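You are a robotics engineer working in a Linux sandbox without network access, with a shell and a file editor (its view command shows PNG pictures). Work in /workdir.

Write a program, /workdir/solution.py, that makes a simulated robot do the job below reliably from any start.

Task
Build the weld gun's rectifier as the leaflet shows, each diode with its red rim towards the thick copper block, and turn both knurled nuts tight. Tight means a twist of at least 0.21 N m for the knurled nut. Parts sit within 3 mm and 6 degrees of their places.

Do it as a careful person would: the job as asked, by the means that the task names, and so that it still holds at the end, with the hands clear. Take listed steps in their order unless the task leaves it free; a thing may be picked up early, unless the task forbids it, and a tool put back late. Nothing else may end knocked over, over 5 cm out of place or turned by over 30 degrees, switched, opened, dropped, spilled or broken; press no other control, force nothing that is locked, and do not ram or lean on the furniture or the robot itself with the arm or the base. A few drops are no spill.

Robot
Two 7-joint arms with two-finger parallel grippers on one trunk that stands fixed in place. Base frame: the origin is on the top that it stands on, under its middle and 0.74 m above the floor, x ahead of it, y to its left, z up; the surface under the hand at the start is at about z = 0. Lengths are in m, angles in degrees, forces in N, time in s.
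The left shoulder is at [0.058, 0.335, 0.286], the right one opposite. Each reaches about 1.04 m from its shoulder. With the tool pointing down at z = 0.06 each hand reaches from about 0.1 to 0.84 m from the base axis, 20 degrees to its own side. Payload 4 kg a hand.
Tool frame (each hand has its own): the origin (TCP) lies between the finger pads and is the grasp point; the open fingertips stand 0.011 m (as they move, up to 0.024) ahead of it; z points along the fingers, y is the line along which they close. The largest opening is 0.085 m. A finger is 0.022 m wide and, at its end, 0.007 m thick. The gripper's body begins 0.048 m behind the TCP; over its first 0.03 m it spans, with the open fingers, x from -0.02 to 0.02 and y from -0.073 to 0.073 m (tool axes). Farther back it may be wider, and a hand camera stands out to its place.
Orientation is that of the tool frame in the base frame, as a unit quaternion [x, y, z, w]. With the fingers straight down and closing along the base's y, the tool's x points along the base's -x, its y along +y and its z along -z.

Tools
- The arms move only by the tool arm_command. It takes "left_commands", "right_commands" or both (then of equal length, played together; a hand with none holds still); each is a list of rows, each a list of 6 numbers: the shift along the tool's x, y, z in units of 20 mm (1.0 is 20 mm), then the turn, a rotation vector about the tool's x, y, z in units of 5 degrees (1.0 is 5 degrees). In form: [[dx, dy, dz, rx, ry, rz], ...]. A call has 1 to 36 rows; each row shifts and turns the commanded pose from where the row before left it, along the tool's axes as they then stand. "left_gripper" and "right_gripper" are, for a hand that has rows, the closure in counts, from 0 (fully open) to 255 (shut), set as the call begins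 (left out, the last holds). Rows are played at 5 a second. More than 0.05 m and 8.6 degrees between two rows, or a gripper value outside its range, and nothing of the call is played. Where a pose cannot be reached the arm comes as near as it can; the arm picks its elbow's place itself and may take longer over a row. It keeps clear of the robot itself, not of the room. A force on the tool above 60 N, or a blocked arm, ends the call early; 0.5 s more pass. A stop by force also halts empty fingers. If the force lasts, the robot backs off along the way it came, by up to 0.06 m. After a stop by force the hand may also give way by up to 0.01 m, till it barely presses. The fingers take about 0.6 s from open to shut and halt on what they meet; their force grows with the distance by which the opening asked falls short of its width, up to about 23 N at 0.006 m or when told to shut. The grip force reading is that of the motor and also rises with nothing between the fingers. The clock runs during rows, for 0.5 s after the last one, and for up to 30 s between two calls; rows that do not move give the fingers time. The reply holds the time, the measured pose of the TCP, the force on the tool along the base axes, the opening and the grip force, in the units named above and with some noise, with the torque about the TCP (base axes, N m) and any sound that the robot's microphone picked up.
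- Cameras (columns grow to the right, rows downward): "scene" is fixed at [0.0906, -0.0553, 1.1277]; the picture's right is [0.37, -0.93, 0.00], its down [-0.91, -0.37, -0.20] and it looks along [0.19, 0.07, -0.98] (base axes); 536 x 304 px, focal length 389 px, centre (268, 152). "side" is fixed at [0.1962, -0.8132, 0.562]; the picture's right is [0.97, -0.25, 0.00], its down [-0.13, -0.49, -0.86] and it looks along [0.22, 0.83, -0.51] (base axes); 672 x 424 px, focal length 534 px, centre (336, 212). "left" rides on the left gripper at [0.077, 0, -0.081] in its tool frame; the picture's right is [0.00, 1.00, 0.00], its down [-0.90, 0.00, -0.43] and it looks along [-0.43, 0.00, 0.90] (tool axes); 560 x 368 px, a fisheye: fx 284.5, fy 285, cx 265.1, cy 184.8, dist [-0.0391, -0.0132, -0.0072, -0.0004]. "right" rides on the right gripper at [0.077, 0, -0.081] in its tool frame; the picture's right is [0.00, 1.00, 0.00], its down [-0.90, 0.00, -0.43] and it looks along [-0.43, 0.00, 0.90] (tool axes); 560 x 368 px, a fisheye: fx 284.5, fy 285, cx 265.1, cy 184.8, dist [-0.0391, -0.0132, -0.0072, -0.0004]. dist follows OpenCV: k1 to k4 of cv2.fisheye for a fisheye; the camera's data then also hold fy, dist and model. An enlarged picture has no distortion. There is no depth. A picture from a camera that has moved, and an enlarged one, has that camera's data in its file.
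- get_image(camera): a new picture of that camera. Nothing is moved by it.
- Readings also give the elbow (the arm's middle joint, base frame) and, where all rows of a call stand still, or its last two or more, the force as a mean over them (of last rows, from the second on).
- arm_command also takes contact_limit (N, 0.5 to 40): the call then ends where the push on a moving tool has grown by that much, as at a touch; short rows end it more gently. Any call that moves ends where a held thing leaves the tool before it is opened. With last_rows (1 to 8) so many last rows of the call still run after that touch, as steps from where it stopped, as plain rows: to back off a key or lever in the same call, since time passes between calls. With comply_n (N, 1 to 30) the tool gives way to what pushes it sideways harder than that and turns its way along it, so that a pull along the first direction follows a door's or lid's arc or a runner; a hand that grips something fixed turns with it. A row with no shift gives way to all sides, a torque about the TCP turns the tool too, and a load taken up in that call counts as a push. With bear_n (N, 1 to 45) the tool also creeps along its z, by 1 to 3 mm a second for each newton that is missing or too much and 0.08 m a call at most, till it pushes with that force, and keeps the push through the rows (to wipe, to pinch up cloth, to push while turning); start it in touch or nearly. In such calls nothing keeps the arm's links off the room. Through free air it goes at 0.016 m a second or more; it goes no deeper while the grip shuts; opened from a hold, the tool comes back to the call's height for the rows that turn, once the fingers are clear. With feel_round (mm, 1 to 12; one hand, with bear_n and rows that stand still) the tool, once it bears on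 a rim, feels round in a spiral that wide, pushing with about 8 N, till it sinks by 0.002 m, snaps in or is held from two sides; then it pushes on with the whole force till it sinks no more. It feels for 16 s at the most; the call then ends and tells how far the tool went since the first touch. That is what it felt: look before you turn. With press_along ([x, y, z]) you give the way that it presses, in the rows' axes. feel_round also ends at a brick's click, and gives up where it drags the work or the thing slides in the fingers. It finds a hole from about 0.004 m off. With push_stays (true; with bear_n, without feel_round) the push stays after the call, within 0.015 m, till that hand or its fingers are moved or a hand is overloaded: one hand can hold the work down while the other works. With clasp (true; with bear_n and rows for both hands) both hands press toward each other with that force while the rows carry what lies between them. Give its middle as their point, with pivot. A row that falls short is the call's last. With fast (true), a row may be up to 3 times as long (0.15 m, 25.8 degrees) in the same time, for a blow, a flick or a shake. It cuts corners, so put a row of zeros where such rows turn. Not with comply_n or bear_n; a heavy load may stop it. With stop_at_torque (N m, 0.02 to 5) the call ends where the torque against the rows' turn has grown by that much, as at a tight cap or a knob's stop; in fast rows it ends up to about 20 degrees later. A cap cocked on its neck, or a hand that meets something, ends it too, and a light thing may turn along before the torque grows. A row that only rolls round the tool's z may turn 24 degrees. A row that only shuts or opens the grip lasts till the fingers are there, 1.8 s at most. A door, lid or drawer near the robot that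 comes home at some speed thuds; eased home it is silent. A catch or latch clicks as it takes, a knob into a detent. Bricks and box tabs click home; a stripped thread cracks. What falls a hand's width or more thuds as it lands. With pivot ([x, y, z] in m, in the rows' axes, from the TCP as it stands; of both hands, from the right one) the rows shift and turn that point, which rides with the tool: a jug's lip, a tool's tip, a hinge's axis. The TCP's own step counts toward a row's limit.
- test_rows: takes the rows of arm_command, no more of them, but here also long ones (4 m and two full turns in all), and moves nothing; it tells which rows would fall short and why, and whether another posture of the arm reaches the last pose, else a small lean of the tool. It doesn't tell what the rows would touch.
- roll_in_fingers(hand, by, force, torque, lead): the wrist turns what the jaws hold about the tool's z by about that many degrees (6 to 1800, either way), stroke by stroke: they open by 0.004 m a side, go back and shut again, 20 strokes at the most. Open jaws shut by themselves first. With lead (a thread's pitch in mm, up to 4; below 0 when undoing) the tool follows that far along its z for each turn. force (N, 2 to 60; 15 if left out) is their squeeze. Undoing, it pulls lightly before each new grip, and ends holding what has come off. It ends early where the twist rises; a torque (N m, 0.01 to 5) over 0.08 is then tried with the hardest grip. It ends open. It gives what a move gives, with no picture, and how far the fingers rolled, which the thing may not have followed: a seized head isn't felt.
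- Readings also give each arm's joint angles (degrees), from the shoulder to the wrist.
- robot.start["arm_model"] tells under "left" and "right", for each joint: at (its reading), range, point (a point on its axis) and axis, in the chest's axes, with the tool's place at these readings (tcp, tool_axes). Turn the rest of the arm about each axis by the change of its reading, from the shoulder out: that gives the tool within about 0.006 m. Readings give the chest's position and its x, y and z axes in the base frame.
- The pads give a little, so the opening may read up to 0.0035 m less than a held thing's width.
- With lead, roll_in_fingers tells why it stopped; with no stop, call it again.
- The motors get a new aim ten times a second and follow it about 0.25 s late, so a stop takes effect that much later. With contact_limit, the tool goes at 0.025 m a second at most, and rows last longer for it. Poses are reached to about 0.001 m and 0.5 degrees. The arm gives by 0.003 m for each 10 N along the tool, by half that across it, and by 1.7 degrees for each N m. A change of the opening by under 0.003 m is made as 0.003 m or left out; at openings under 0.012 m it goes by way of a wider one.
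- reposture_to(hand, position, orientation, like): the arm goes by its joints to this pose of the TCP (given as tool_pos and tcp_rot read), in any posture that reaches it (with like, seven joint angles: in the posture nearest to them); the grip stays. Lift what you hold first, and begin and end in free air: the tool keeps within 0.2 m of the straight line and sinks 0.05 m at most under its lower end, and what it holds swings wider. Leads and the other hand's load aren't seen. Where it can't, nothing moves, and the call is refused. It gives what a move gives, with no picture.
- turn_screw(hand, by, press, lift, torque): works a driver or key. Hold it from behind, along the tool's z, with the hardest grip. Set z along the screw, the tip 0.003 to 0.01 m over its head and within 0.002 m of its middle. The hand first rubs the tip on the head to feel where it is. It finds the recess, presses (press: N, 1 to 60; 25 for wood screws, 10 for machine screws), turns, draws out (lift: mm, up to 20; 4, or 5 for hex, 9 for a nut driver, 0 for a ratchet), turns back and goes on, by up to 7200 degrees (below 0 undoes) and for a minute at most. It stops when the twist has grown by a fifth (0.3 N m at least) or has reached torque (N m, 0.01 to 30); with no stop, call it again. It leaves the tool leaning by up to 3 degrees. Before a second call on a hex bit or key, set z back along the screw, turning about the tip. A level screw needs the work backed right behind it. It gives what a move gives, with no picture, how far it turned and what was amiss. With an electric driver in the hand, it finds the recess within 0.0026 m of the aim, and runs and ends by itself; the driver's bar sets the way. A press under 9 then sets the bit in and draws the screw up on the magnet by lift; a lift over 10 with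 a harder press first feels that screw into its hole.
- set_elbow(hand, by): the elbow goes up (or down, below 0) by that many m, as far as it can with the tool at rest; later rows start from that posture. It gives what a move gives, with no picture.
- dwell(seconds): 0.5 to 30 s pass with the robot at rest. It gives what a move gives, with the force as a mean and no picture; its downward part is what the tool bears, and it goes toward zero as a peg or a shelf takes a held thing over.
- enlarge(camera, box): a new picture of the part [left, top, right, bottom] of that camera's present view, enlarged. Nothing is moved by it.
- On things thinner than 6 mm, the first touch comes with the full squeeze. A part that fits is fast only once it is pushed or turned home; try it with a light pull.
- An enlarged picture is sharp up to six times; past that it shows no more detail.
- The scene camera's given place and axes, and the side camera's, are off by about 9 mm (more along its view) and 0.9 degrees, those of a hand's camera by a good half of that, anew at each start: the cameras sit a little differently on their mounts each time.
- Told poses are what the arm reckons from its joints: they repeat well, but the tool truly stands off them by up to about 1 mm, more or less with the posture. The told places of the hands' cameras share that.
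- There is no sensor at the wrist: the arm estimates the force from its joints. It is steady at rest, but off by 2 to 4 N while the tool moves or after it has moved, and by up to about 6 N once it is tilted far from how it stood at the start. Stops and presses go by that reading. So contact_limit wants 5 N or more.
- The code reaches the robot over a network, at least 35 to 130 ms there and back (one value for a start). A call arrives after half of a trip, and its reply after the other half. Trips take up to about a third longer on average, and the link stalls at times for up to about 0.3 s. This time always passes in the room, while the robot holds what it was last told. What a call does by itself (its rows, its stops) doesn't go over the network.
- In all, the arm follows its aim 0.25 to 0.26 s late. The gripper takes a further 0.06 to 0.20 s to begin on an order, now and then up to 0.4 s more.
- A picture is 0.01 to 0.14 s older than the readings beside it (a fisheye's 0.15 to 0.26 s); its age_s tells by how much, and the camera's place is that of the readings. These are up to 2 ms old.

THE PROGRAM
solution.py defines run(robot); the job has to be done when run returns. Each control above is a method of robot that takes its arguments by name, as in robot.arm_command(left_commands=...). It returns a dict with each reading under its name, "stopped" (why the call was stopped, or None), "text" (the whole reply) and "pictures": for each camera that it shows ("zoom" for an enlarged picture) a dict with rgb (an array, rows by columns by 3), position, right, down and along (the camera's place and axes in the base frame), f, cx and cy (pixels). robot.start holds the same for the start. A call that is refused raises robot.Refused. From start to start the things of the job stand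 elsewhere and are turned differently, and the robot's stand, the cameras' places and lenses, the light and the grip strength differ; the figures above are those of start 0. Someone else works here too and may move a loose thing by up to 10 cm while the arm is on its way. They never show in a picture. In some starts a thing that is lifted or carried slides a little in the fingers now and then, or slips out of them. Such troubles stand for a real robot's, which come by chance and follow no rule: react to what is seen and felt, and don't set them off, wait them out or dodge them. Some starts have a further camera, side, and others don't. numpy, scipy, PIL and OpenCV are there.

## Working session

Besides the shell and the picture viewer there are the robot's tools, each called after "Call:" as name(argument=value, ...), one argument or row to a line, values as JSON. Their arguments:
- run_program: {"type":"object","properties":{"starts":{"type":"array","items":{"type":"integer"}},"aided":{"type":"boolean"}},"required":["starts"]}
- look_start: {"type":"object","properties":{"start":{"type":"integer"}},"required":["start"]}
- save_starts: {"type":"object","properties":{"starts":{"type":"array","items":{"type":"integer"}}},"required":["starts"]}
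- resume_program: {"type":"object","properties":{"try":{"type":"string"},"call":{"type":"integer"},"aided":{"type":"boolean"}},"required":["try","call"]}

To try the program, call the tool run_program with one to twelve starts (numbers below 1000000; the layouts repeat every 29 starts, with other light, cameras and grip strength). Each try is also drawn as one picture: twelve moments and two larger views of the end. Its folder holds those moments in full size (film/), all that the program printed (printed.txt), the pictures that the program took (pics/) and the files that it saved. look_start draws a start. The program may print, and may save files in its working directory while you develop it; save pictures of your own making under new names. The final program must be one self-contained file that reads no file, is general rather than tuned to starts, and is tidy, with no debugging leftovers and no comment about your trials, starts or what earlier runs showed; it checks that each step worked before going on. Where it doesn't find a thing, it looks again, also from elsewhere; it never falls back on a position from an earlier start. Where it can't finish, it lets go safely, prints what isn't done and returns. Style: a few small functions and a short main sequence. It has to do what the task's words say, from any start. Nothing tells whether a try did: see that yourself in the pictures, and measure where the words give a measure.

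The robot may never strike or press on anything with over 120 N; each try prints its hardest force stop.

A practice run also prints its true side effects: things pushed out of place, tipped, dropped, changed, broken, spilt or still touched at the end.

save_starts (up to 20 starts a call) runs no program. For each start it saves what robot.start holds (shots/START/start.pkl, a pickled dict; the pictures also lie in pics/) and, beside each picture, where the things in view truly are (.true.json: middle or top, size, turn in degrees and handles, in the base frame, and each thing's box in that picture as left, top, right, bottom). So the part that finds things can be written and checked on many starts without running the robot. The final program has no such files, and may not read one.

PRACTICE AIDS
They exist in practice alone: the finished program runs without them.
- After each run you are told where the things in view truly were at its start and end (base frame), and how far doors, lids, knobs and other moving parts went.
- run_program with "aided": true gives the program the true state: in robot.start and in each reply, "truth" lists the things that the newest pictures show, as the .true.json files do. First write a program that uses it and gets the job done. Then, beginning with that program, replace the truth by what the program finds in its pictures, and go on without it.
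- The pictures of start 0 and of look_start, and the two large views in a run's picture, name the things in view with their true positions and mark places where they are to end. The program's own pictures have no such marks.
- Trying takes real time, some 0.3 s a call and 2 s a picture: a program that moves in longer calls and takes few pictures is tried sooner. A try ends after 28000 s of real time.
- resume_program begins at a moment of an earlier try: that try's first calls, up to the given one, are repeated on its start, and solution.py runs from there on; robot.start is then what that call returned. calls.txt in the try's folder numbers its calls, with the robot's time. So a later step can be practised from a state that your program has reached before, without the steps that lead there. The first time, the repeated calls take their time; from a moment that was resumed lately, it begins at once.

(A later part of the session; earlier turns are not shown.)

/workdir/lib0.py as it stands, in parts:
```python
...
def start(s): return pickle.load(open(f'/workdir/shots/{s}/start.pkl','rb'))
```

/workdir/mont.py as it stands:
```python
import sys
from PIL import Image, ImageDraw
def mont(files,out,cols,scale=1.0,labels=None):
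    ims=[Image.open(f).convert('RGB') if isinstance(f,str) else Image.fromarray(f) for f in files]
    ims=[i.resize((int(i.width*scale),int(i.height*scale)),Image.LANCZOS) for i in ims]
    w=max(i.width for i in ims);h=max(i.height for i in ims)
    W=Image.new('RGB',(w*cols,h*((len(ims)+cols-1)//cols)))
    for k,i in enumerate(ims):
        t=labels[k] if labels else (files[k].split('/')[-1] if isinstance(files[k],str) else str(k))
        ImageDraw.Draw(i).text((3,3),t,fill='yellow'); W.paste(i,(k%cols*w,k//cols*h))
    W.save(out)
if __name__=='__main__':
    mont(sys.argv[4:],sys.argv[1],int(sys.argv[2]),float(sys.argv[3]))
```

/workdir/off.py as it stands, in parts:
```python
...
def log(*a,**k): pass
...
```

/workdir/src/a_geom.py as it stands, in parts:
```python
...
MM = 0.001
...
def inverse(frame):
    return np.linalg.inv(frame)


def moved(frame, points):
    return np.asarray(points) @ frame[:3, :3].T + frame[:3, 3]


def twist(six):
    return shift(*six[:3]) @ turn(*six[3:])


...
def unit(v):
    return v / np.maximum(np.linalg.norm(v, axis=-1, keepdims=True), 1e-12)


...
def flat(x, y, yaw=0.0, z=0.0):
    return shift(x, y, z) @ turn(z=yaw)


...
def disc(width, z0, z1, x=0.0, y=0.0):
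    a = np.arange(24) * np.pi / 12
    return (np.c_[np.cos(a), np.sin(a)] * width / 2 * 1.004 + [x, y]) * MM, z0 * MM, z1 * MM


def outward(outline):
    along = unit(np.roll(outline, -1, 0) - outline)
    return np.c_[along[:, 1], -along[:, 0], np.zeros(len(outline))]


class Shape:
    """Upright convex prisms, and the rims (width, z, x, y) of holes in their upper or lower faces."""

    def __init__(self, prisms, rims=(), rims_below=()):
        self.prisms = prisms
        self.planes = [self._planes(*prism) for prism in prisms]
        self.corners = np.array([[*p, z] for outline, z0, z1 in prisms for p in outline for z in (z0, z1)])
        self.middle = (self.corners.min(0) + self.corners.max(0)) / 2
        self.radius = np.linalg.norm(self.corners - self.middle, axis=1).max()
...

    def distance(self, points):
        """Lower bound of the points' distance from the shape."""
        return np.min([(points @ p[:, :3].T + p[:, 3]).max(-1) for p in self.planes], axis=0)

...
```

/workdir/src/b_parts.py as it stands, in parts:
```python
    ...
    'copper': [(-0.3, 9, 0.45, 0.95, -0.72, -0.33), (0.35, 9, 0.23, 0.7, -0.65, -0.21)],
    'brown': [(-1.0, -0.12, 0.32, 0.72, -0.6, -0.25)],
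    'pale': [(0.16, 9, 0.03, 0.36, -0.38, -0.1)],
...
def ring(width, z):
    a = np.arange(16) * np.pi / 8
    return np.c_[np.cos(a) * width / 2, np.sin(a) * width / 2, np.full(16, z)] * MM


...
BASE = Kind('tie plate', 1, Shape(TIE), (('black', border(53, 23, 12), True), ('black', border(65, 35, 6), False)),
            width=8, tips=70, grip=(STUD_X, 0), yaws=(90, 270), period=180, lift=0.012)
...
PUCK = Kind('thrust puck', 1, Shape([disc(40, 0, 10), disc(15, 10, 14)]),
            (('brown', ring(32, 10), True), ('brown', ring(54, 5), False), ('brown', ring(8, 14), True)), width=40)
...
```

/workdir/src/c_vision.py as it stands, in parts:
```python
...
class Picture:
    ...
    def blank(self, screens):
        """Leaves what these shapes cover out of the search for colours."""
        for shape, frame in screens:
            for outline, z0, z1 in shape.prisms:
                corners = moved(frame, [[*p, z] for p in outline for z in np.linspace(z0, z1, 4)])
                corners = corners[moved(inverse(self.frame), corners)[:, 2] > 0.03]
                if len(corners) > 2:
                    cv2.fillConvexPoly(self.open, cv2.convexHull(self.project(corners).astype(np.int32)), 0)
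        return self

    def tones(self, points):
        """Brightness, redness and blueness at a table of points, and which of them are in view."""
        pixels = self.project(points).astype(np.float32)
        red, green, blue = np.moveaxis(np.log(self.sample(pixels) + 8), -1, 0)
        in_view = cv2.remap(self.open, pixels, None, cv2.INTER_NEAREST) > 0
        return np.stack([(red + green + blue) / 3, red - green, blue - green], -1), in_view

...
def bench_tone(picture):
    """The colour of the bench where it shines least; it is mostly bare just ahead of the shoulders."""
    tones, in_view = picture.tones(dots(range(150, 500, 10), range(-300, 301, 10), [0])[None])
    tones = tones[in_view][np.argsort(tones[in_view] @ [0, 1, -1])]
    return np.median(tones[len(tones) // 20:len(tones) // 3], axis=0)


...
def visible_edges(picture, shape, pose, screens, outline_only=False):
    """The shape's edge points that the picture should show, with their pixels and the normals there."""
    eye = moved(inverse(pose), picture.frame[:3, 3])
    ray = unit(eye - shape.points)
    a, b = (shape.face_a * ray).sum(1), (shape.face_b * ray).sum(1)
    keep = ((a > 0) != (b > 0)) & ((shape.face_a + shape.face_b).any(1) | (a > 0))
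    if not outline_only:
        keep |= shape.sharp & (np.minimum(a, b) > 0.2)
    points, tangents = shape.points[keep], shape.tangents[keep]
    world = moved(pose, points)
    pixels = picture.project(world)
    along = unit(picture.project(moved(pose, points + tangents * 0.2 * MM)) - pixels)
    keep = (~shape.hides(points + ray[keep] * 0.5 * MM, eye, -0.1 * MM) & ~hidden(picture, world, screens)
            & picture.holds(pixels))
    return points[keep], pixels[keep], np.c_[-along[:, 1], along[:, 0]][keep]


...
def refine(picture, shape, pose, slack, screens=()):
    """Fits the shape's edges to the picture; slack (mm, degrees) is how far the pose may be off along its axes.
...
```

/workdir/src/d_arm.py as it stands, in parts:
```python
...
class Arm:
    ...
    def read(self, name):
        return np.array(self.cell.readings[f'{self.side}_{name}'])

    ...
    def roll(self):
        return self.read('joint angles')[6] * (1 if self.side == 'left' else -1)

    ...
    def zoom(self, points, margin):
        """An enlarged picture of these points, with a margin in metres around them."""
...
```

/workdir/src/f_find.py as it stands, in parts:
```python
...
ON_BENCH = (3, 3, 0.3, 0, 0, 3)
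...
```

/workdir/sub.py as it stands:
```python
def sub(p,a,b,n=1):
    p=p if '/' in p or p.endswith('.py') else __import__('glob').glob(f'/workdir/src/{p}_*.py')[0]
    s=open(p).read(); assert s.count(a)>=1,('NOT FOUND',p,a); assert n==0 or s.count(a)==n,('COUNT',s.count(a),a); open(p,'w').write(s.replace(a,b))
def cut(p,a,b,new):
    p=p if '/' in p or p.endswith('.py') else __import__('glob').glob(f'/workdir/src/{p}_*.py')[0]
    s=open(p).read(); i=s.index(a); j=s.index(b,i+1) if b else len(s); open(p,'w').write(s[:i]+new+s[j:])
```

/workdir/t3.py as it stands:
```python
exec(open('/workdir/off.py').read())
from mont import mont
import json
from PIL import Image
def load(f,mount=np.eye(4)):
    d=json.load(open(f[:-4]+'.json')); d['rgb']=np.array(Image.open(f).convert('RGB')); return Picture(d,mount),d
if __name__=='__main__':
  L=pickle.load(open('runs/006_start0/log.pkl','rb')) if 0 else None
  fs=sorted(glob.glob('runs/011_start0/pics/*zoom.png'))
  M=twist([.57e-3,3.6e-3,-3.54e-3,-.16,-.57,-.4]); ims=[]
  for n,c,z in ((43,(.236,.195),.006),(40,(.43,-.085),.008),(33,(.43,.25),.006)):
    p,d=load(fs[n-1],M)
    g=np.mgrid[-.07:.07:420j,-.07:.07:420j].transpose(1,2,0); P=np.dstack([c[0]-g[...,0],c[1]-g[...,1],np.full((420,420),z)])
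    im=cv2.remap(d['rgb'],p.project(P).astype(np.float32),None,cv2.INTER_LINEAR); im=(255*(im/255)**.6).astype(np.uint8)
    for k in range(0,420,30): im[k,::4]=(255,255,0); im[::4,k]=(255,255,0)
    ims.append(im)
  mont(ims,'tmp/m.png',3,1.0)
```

```bash
cd /workdir; f=runs/014_start5/log.txt; awk '/^877 ROLL/{p=1} p' $f | grep -v "^left_\|^right_" | cut -c1-160; grep -n "roll_in" runs/014_start5/calls.txt | cut -c1-400; tail -32 runs/014_start5/calls.txt | cut -c1-140 | grep -v "enlarge" | head -20; r=runs/014_start5; python3 mont.py tmp/m.png 4 0.6 $r/see128.jpg $r/see130.jpg runs/014_start0/see131.jpg runs/014_start0/see132.jpg runs/014_start0/see122.jpg runs/014_start0/see123.jpg $r/see140.jpg $r/see148.jpg $(ls $r/see*.jpg | tail -4)
```

```text
877 ROLL the twist at the wrist rose to the torque asked for t: 877.1
ri (303.3 48.6 129.0 y-168.1 t0.9) 
881   see l knurled nut (303.7 47.8 99.8 y-43.9 t0.0) d [-0.7 -0.3 -0.2 | 0.0 -0.0 0.0] score 0.85 #157
881 PICK knurled nut left (212.5 -352.9 27.6 y-70.9 t0.0) 0.012 
887  go l (212.5 -352.9 107.6 y-70.9 t0.0) elbow 0.04 [ 73  68 -20  29  19  85 -12] 
887   see l knurled nut (215.0 -355.0 -0.0 y-74.9 t0.0) d [2.8 1.7 -0.0 | 0.0 0.0 -3.9] score 0.95 #158
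889   see l knurled nut (214.5 -355.0 -0.0 y-75.0 t0.0) d [-0.1 -0.6 -0.0 | 0.0 -0.0 -0.2] score 0.98 #159
899  grip l knurled nut 27.900 [1.6 0.1 1.3] 
901   see l knurled nut (215.2 -355.1 30.5 y-75.0 t0.6) d [0.2 0.3 -0.3 | -0.1 -0.6 -0.0] score 0.98 #160
906  go l (294.1 99.2 260.0 y-44.2 t0.0) elbow 0.02 [ 25   7 -22 109   3  65  -4] 
906   see l tie plate (348.5 48.8 -0.0 y0.8 t0.0) d [2.1 0.4 -0.0 | 0.0 -0.0 -0.3] score 0.65 #161
906   see l knurled nut (293.9 98.3 233.9 y-44.0 t0.3) d [-0.1 -0.6 0.2 | -0.0 0.1 -0.0] score 0.97 #162
909  go l (390.3 50.0 152.4 y-44.5 t0.1) elbow 0.05 [ 27  28 -18 102  11  51  -6] 
909   see l knurled nut (389.8 50.2 125.2 y-44.0 t0.2) d [-0.2 -0.0 0.2 | -0.1 0.1 -0.0] score 0.95 #163
913   see l knurled nut (390.6 49.0 116.0 y-44.0 t0.3) d [0.3 -0.1 -0.2 | -0.1 -0.0 -0.0] score 0.95 #164
913   see l tie plate (348.5 48.7 0.0 y0.9 t0.0) d [0.0 -0.0 0.0 | -0.0 -0.0 0.0] score 0.48 #165
918  seat knurled nut True 9.760 (390.9 48.7 109.8 y-44.0 t0.2) [ 0.9  0.3 -1.4] 
940 ROLL the grip shut on nothing t: 940.2
944   see l knurled nut (390.7 49.2 100.0 y-44.2 t0.0) d [0.2 0.0 -0.0 | -0.0 -0.0 -0.0] score 0.00 #166
944 NOT IN PLACE knurled nut 
950  go l (658.4 330.0 724.1 y0.0 t62.0) elbow 0.01 [-4  8 -5 50  1 60 -1] 
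950 real 1936 cpu 41 
446:446 759.6 s roll_in_fingers
447:447 821.2 s roll_in_fingers
448:448 877.1 s roll_in_fingers
478:478 940.2 s roll_in_fingers
453 882.5 s arm_command
454 887.1 s arm_command
456 888.9 s arm_command
458 889.9 s arm_command
459 891.5 s arm_command
460 893.0 s arm_command
461 894.6 s arm_command
462 897.1 s arm_command
463 898.7 s arm_command
464 900.6 s arm_command
466 906.0 s arm_command
469 908.9 s arm_command
471 910.5 s arm_command
472 912.1 s arm_command
473 913.4 s arm_command
476 915.3 s arm_command
477 917.8 s arm_command
478 940.2 s roll_in_fingers
479 941.6 s arm_command
480 943.5 s arm_command
```

View /workdir/tmp/m.png

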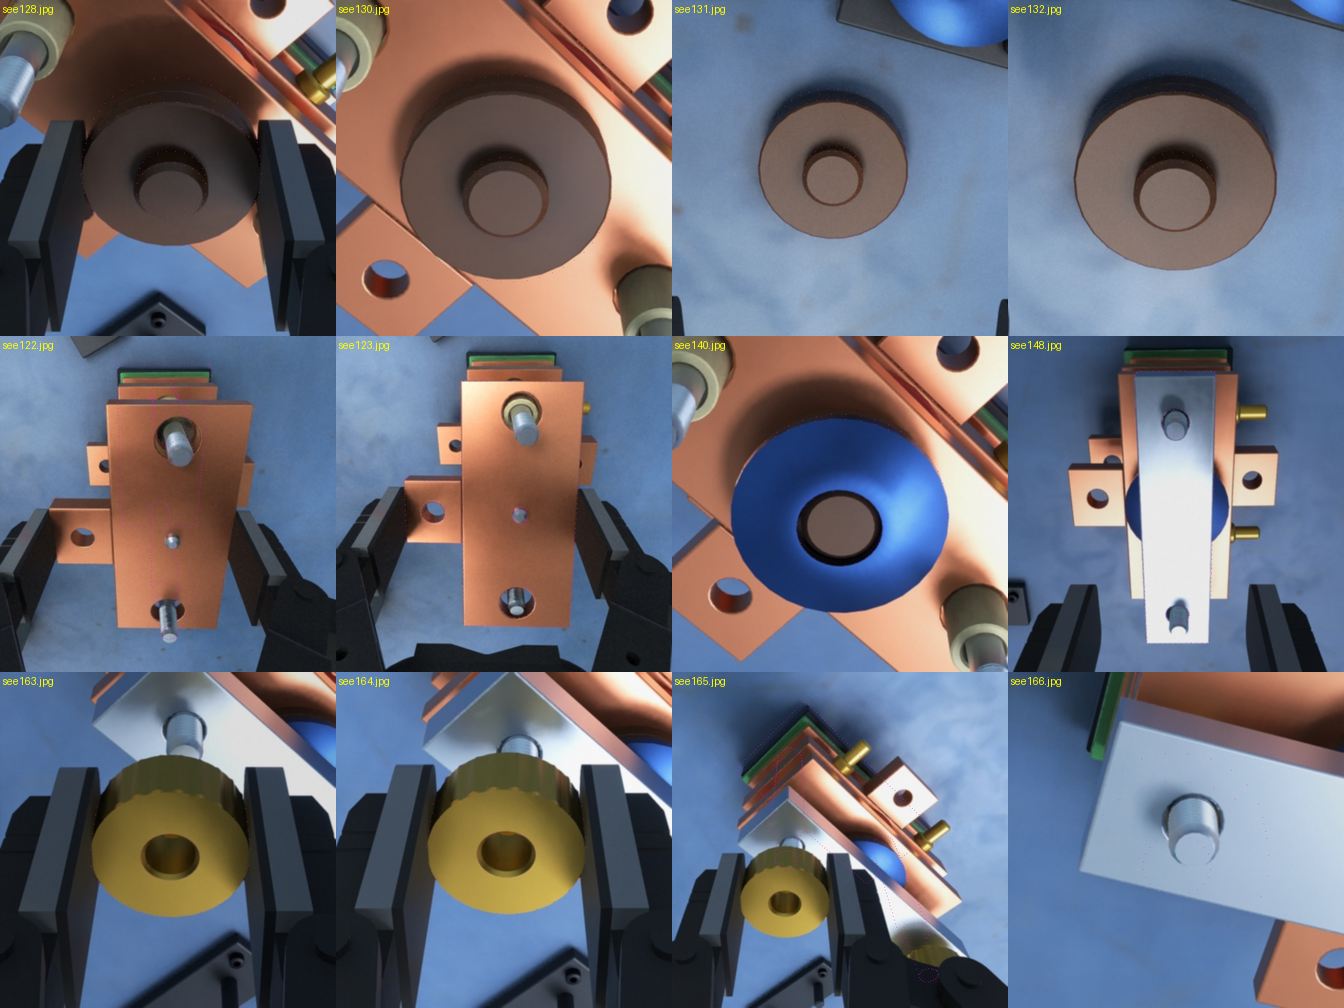

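```bash
cd /workdir; cp solution.py tmp/sol_014.py; cat > solution.py <<'E'
import numpy as np
def show(r):
    t=[l for l in r['text'].split('\n') if not l.startswith(('left_','right_','chest'))]
    print(r['stopped'], '|', ' '.join(t)[:400], r['left_tool_pos'], np.round(r['left_joint angles']), r['left_ft_torque'], r['left_gripper_width'])
def run(robot):
    print(robot.start['left_tool_pos'], robot.start['left_joint angles'])
    for by,kw in ((60,{}),(180,{}),(360,{}),(720,dict(torque=0.3)),(1800,dict(torque=0.3)),(360,dict(torque=0.3)),(90,dict(torque=0.3))):
        show(robot.roll_in_fingers(hand='left',by=by,lead=1.25,**kw))
        robot.enlarge(camera='left',box=[190,170,340,320])
E
```

```text
(no output)
```

Call:
resume_program(
  try="014_start5",
  call=445,
)

```text
start 5: the program ran to its end; ended at 901 s after 14 calls; force stops 0; side effects: none; picture: runs/015_start5/film.png
truly, at the start (base frame, m): tie plate middle [0.344, 0.048, 0.056], turned -179.0 degrees; insulating sleeve middle [0.235, 0.219, 0.043], turned -90.0 degrees; insulating sleeve middle [0.235, 0.171, 0.043], turned -90.0 degrees; insulating board middle [0.43, 0.25, 0.016], turned -90.0 degrees; thin copper plate middle [0.217, 0.344, 0.006], turned 29.0 degrees; welding diode middle [0.456, 0.143, 0.007], turned -7.0 degrees; thick copper block middle [0.346, -0.159, 0.008], turned -86.0 degrees; welding diode middle [0.194, 0.109, 0.007], turned 68.0 degrees; thin copper plate middle [0.284, 0.508, 0.006], turned -173.0 degrees; thrust puck middle [0.252, -0.198, 0.007], turned 180.0 degrees; disc spring middle [0.43, -0.085, 0.017], turned -90.0 degrees; steel yoke middle [0.446, -0.262, 0.006], turned 125.0 degrees; knurled nut middle [0.258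, -0.267, 0.009], turned -42.0 degrees; knurled nut middle [0.214, -0.354, 0.009], turned 45.0 degrees; leaflet middle [0.635, 0.1, 0.133], turned -79.0 degrees
truly, at the end (base frame, m): tie plate middle [0.345, 0.049, 0.056], turned -179.0 degrees; insulating sleeve middle [0.303, 0.048, 0.05], turned -99.0 degrees; insulating sleeve middle [0.387, 0.05, 0.05], turned -112.0 degrees; insulating board middle [0.346, 0.05, 0.015], turned -179.0 degrees; thin copper plate middle [0.345, 0.061, 0.023], turned 1.0 degrees; welding diode middle [0.345, 0.049, 0.032], turned -22.0 degrees; thick copper block middle [0.345, 0.037, 0.047], turned 1.0 degrees; welding diode middle [0.344, 0.049, 0.058], turned -96.0 degrees; thin copper plate middle [0.345, 0.061, 0.071], turned 0.0 degrees; thrust puck middle [0.345, 0.049, 0.08], turned -154.0 degrees; disc spring middle [0.346, 0.049, 0.085], turned -87.0 degrees; steel yoke middle [0.345, 0.049, 0.094], turned -179.0 degrees; knurled nut middle [0.303, 0.048, 0.108], turned -32.0 degrees; knurled nut middle [0.214, -0.354, 0.009], turned 45.0 degrees; leaflet middle [0.635, 0.1, 0.133], turned -79.0 degrees
[0.3049, 0.0471, 0.1358] [55.3, 22.2, 8.8, 115.0, -5.5, 43.1, 0.6]
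None | t: 697.3 fingers rolled: 60.0 strokes: 1 [0.3036, 0.0469, 0.1353] [ 38.  23. -14. 114.   7.  44.  48.] [-0.2, 0.1, 0.08] 0.0418
None | t: 716.4 fingers rolled: 180.0 strokes: 3 [0.3037, 0.0483, 0.135] [ 28.  25. -28. 114.  16.  45.  40.] [-0.32, -0.02, 0.16] 0.0418
None | t: 749.0 fingers rolled: 360.0 strokes: 4 [0.3039, 0.0481, 0.1341] [ 26.  26. -30. 114.  16.  45.  39.] [-0.21, 0.17, 0.14] 0.0418
None | t: 808.3 fingers rolled: 720.0 strokes: 6 [0.304, 0.0482, 0.1329] [ 24.  27. -32. 114.  17.  45.  39.] [-0.15, 0.12, 0.21] 0.0425
the twist at the wrist rose to the torque asked for | t: 878.1 fingers rolled: 852.0 strokes: 7 stopped: the twist at the wrist rose to the torque asked for [0.3036, 0.0483, 0.1313] [  8.  37. -58. 113.  38.  53. 112.] [0.13, 0.26, 0.13] 0.0415
the twist at the wrist rose to the torque asked for | t: 889.6 fingers rolled: 2.0 strokes: 2 stopped: the twist at the wrist rose to the torque asked for [0.3038, 0.0481, 0.1312] [  8.  37. -59. 113.  38.  54. 114.] [-0.14, 0.15, 0.13] 0.0415
the twist at the wrist rose to the torque asked for | t: 901.4 fingers rolled: 1.0 strokes: 2 stopped: the twist at the wrist rose to the torque asked for [0.3044, 0.0478, 0.1306] [  8.  37. -59. 113.  39.  54. 115.] [-0.04, 0.22, 0.14] 0.0415
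```

```bash
cd /workdir; grep -h mount runs/014_start0/log.txt | sed -n '8p;16p'; cat > t6.py <<'E'
exec(open('t3.py').read().split("if __name__")[0])
import re
def mounts(run):
    L=[l for l in open(run+'/log.txt')]; out={}; side=None
    for l in L:
        m=re.search(r'see (\w)',l)
        if m: side=m.group(1)
        if ' mount ' in l: out[side]=twist(np.array(l.split('[')[1].split(']')[0].split(),float)*[MM,MM,MM,1,1,1])
    return out
def seen(run,n):
    l=[l for l in open(run+'/log.txt') if l.rstrip().endswith('#%d'%n)][0]
    side=re.search(r'see (\w)',l).group(1); v=re.search(r'\((\S+) (\S+) (\S+) y(\S+)',l).groups(); v=list(map(float,v))
    p,d=load(sorted(glob.glob(run+'/pics/*zoom.png'))[n-1],mounts(run)[side])
    f=[f for f in sorted(glob.glob(run+'/pics/*_%s.png'%{'l':'left','r':'right'}[side])) if not f.split('/')[-1].startswith('000')][0]
    p.bench=bench_tone(load(f)[0])
    return p,d,flat(v[0]*MM,v[1]*MM,v[3],v[2]*MM)
if __name__=='__main__':
  for run,n in (('runs/014_start0',131),('runs/014_start0',132),('runs/014_start0',133),('runs/014_start5',121),('runs/014_start5',122),('runs/014_start5',130)):
    p,d,pose=seen(run,n)
    t,_=p.tones(moved(pose,ring(32,10))[None]); print(n,np.percentile(t[0]-p.bench,[10,50,90],axis=0).T.round(2).tolist(), refine(p,PUCK.shape,pose,ON_BENCH)[1])
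E
python3 t6.py
```

```text
73   mount [ 0.36  2.99  1.59 -0.14  0.03 -0.3 ] 0.269 
113   mount [ 1.62  2.63 -3.7  -0.36 -0.78 -0.3 ] 0.430 
131 [[-0.19, -0.1, -0.04], [0.43, 0.45, 0.47], [-0.38, -0.36, -0.34]] 0.7171717171717171
132 [[-0.2, -0.02, 0.04], [0.41, 0.43, 0.45], [-0.35, -0.34, -0.33]] 0.7058823529411765
133 [[-0.4, -0.37, -0.36], [0.58, 0.59, 0.6], [-0.52, -0.51, -0.5]] 0.7156862745098039
121 [[-0.38, -0.28, -0.15], [0.5, 0.52, 0.54], [-0.45, -0.43, -0.4]] 0.7128712871287128
122 [[-0.61, -0.4, -0.27], [0.51, 0.53, 0.55], [-0.46, -0.44, -0.41]] 0.638095238095238
130 [[-0.31, -0.22, -0.08], [0.45, 0.48, 0.51], [-0.42, -0.39, -0.36]] 0.6372549019607843
```

```bash
cd /workdir; cat > tmp/x.py <<'E'
exec(open('t6.py').read().split("if __name__")[0])
ims=[]
for run,n,k in (('runs/014_start0',132,PUCK),('runs/014_start5',123,PUCK),('runs/014_start5',152,BASE)):
    p,d,pose=seen(run,n)
    im=(255*(d['rgb']/255)**.6).astype(np.uint8)
    if n==132:
      pose=refine(p,k.shape,pose,ON_BENCH)[0]
      for u in visible_edges(p,k.shape,pose,[])[1]: cv2.circle(im,(int(u[0]+.5),int(u[1]+.5)),1,(0,255,0),-1)
    ims.append(im)
ims.append(np.array(Image.open(sorted(glob.glob('runs/014_start18/pics/*_right.png'))[-1]).convert('RGB')))
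mont(ims,'tmp/m.png',4,0.7)
E
python3 tmp/x.py
```

```text
Traceback (most recent call last):
  File "/workdir/tmp/x.py", line 1, in <module>
    exec(open('t6.py').read().split("if __name__")[0])
    ~~~~^^^^^^^^^^^^^^^^^^^^^^^^^^^^^^^^^^^^^^^^^^^^^^
  File "<string>", line 1
    exec(open('t3.py').read().split("
                                    ^
SyntaxError: unterminated string literal (detected at line 1)
```

View /workdir/tmp/m.png

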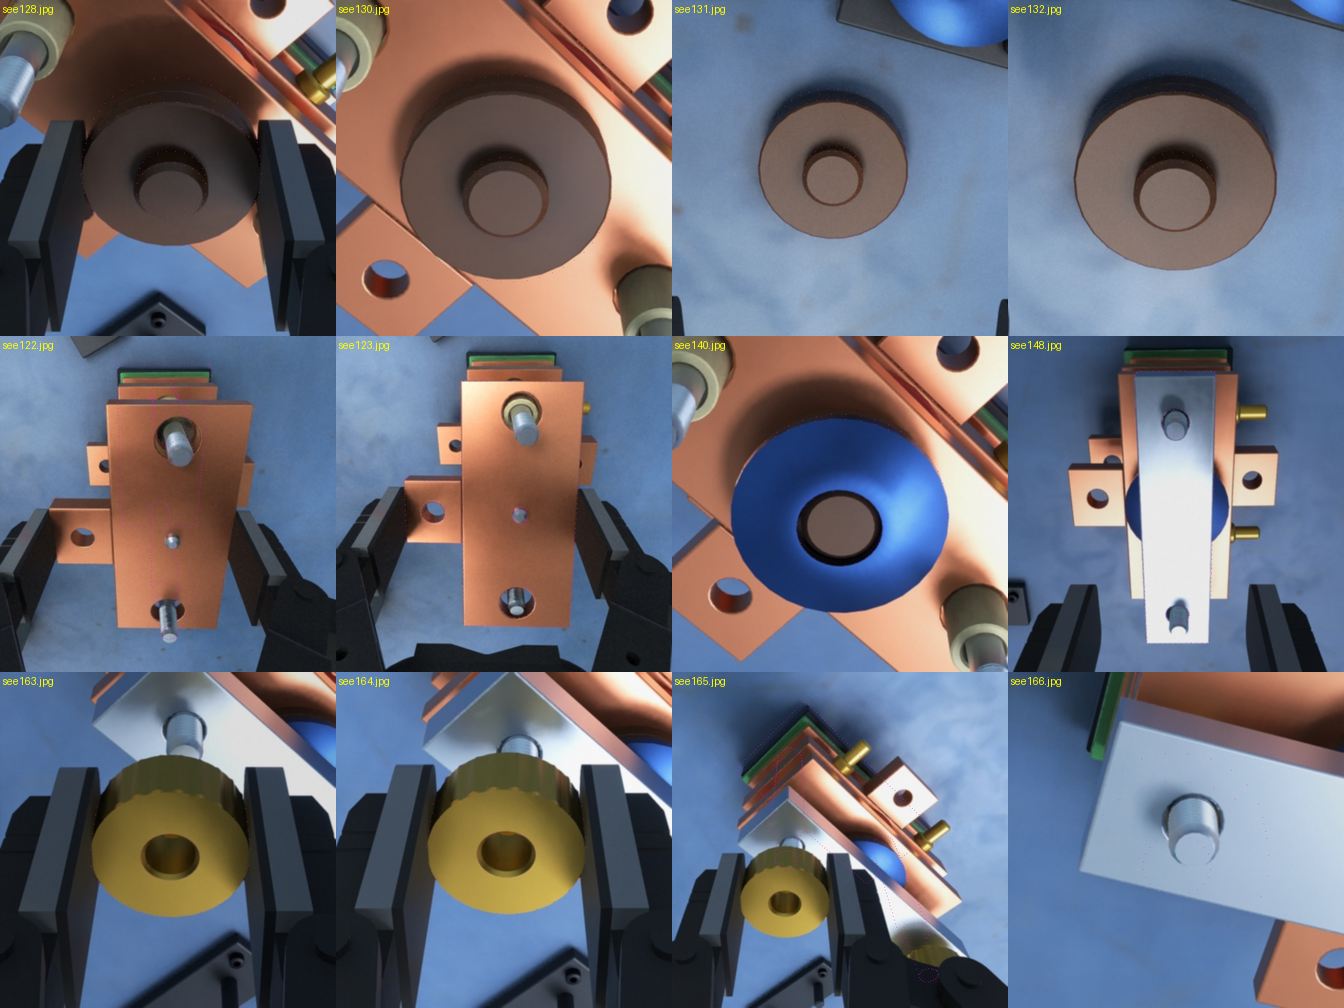

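```bash
cd /workdir; python3 - <<'E'
a=open('t3.py').read().split("if __name__")[0]; b=open('t6.py').read().split("\n",1)[1].split("if __name__")[0]
open('rl.py','w').write(a+b)
E
sed -i "1s/.*/exec(open('rl.py').read())/" tmp/x.py; python3 tmp/x.py && echo ok
```

```text
ok
```

View /workdir/tmp/m.png

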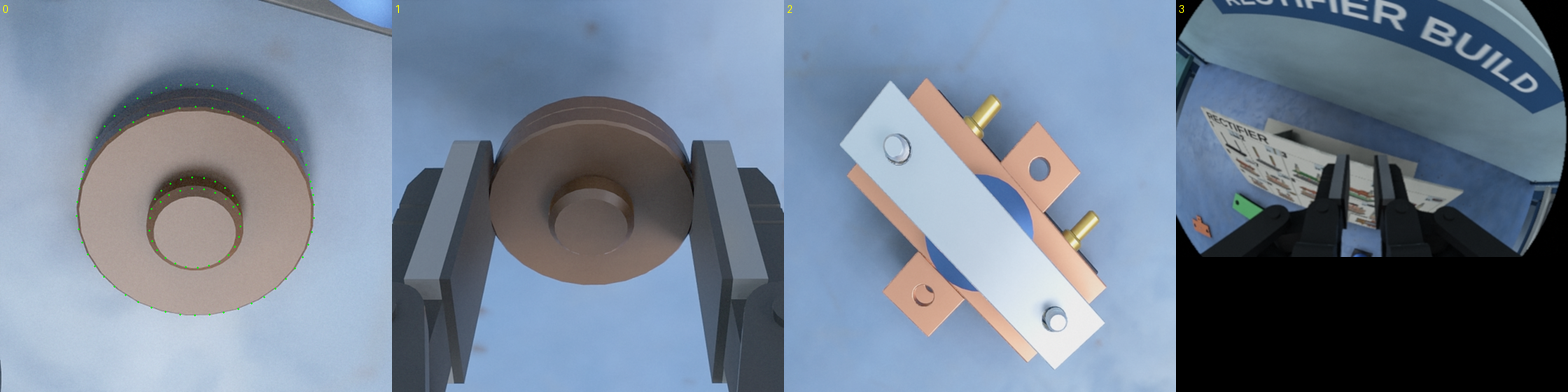

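```bash
cd /workdir; python3 - <<'E'
from sub import *
cut('a','class Shape:','    def distance(self, points):','''def prism_planes(outline, z0, z1):
    normals = outward(outline)
    return np.vstack([np.c_[normals, -(normals[:, :2] * outline).sum(1)], [0, 0, 1, -z1], [0, 0, -1, z0]])


def rim_edges(outline, z, side, hole=False):
    edges, face = [], np.array([0.0, 0.0, side])
    for a, b, normal in zip(outline, np.roll(outline, -1, 0), outward(outline)):
        count = max(1, int(np.linalg.norm(b - a) / (2.2 * MM)))
        for s in (np.arange(count) + 0.5) / count:
            edges.append([[*(a + s * (b - a)), z], [*unit(b - a), 0], face, -face if hole else normal])
    return edges


def prism_edges(outline, z0, z1):
    edges, normals = rim_edges(outline, z1, 1) + rim_edges(outline, z0, -1), outward(outline)
    for p, before, after in zip(outline, np.roll(normals, 1, 0), normals):
        edges += [[[*p, z], [0, 0, 1], before, after] for z in np.arange(z0 + 1.5 * MM, z1 - MM, 2.5 * MM)]
    return edges


def solid(prisms, rims=(), rims_below=()):
    """A shape of upright convex prisms, with the rims (width, z, x, y) of holes in their upper or lower faces."""
    edges = [edge for prism in prisms for edge in prism_edges(*prism)]
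    for side, group in ((1, rims), (-1, rims_below)):
        for width, z, *centre in group:
            edges += rim_edges(disc(width, z, z, *centre)[0], z * MM, side, hole=True)
    hulls = [np.array([[*p, z] for z in (z0, z1) for p in outline]) for outline, z0, z1 in prisms]
    return Shape([prism_planes(*prism) for prism in prisms], hulls, np.array(edges))


def joined(*pieces):
    """One shape of several, each with its frame."""
    edges = [np.concatenate([moved(frame, shape.edges[:, :1]), shape.edges[:, 1:] @ frame[:3, :3].T], axis=1)
             for shape, frame in pieces]
    return Shape([planes @ inverse(frame) for shape, frame in pieces for planes in shape.planes],
                 [moved(frame, hull) for shape, frame in pieces for hull in shape.hulls], np.concatenate(edges))


class Shape:
    """Convex bodies, by their planes and their corners, and points on their edges with the tangent and both faces."""

    def __init__(self, planes, hulls, edges):
        self.planes, self.hulls, self.edges = planes, hulls, edges
        self.points, self.tangents, self.face_a, self.face_b = np.moveaxis(edges, 1, 0)
        self.sharp = (self.face_a * self.face_b).sum(1) < 0.5
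        self.corners = np.vstack(hulls)
        self.middle = (self.corners.min(0) + self.corners.max(0)) / 2
        self.radius = np.linalg.norm(self.corners - self.middle, axis=1).max()
        self.height = self.corners[:, 2].max()
        cores = [hull.mean(0) for hull in hulls]
        self.probes = np.vstack([self.corners, cores, self.points[::1 + len(self.points) // 400]])

''')
import re,glob
for f in glob.glob('src/[b-z]_*.py'):
    s=open(f).read(); open(f,'w').write(re.sub(r'\bShape\(','solid(',s))
sub('c',"""            for outline, z0, z1 in shape.prisms:
                corners = moved(frame, [[*p, z] for p in outline for z in np.linspace(z0, z1, 4)])
""","""            for hull in shape.hulls:
                corners = moved(frame, np.linspace(*np.split(hull, 2), 4).reshape(-1, 3))
""")
sub('c',"(shape.face_a + shape.face_b).any(1)","((shape.face_a * shape.face_b).sum(1) > -0.9)")
sub('b',"'brown': [(-1.0, -0.12, 0.32,","'brown': [(-1.0, 0.08, 0.32,")
E
cat > tmp/x.py <<'E'
exec(open('rl.py').read())
P=[seen(r,n) for r,n in (('runs/014_start0',131),('runs/014_start0',132),('runs/014_start5',121),('runs/014_start5',122),('runs/014_start5',130))]
res=[]
for D,H in product((39.5,40),(9,9.5,10)):
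 for d1,d2,h1,h2 in product((15,16),(13,13.5,14),(12,12.8),(13.5,14)):
  sh=solid([disc(D,0,H),disc(d1,H,h1),disc(d2,h1,h2)])
  res.append((np.mean([refine(p,sh,pose,(3,3,1,0,0,0))[1] for p,d,pose in P[1::2]]),D,H,d1,d2,h1,h2))
for r in sorted(res)[-5:]: print(r)
for sh in (PUCK.shape,solid([disc(40,0,9.5),disc(13.5,9.5,14)])): print([refine(p,sh,pose,(3,3,1,0,0,0))[1] for p,d,pose in P])
E
time python3 tmp/x.py
```

```text
(np.float64(0.8283199643493762), 40, 9, 16, 13.5, 12, 14)
(np.float64(0.8394607843137255), 39.5, 9, 16, 13, 12.8, 14)
(np.float64(0.8399064171122994), 40, 9, 16, 13, 12.8, 14)
(np.float64(0.8440285204991087), 39.5, 9.5, 16, 13.5, 12.8, 14)
(np.float64(0.8693181818181819), 40, 9, 16, 13.5, 12.8, 14)
[np.float64(0.7272727272727273), np.float64(0.7450980392156863), np.float64(0.696078431372549), np.float64(0.6095238095238096), np.float64(0.6274509803921569)]
[np.float64(0.9072164948453608), np.float64(0.83), np.float64(0.84), np.float64(0.7184466019417476), np.float64(0.83)]
real	0m2.555s
user	0m2.658s
sys	0m0.064s
```

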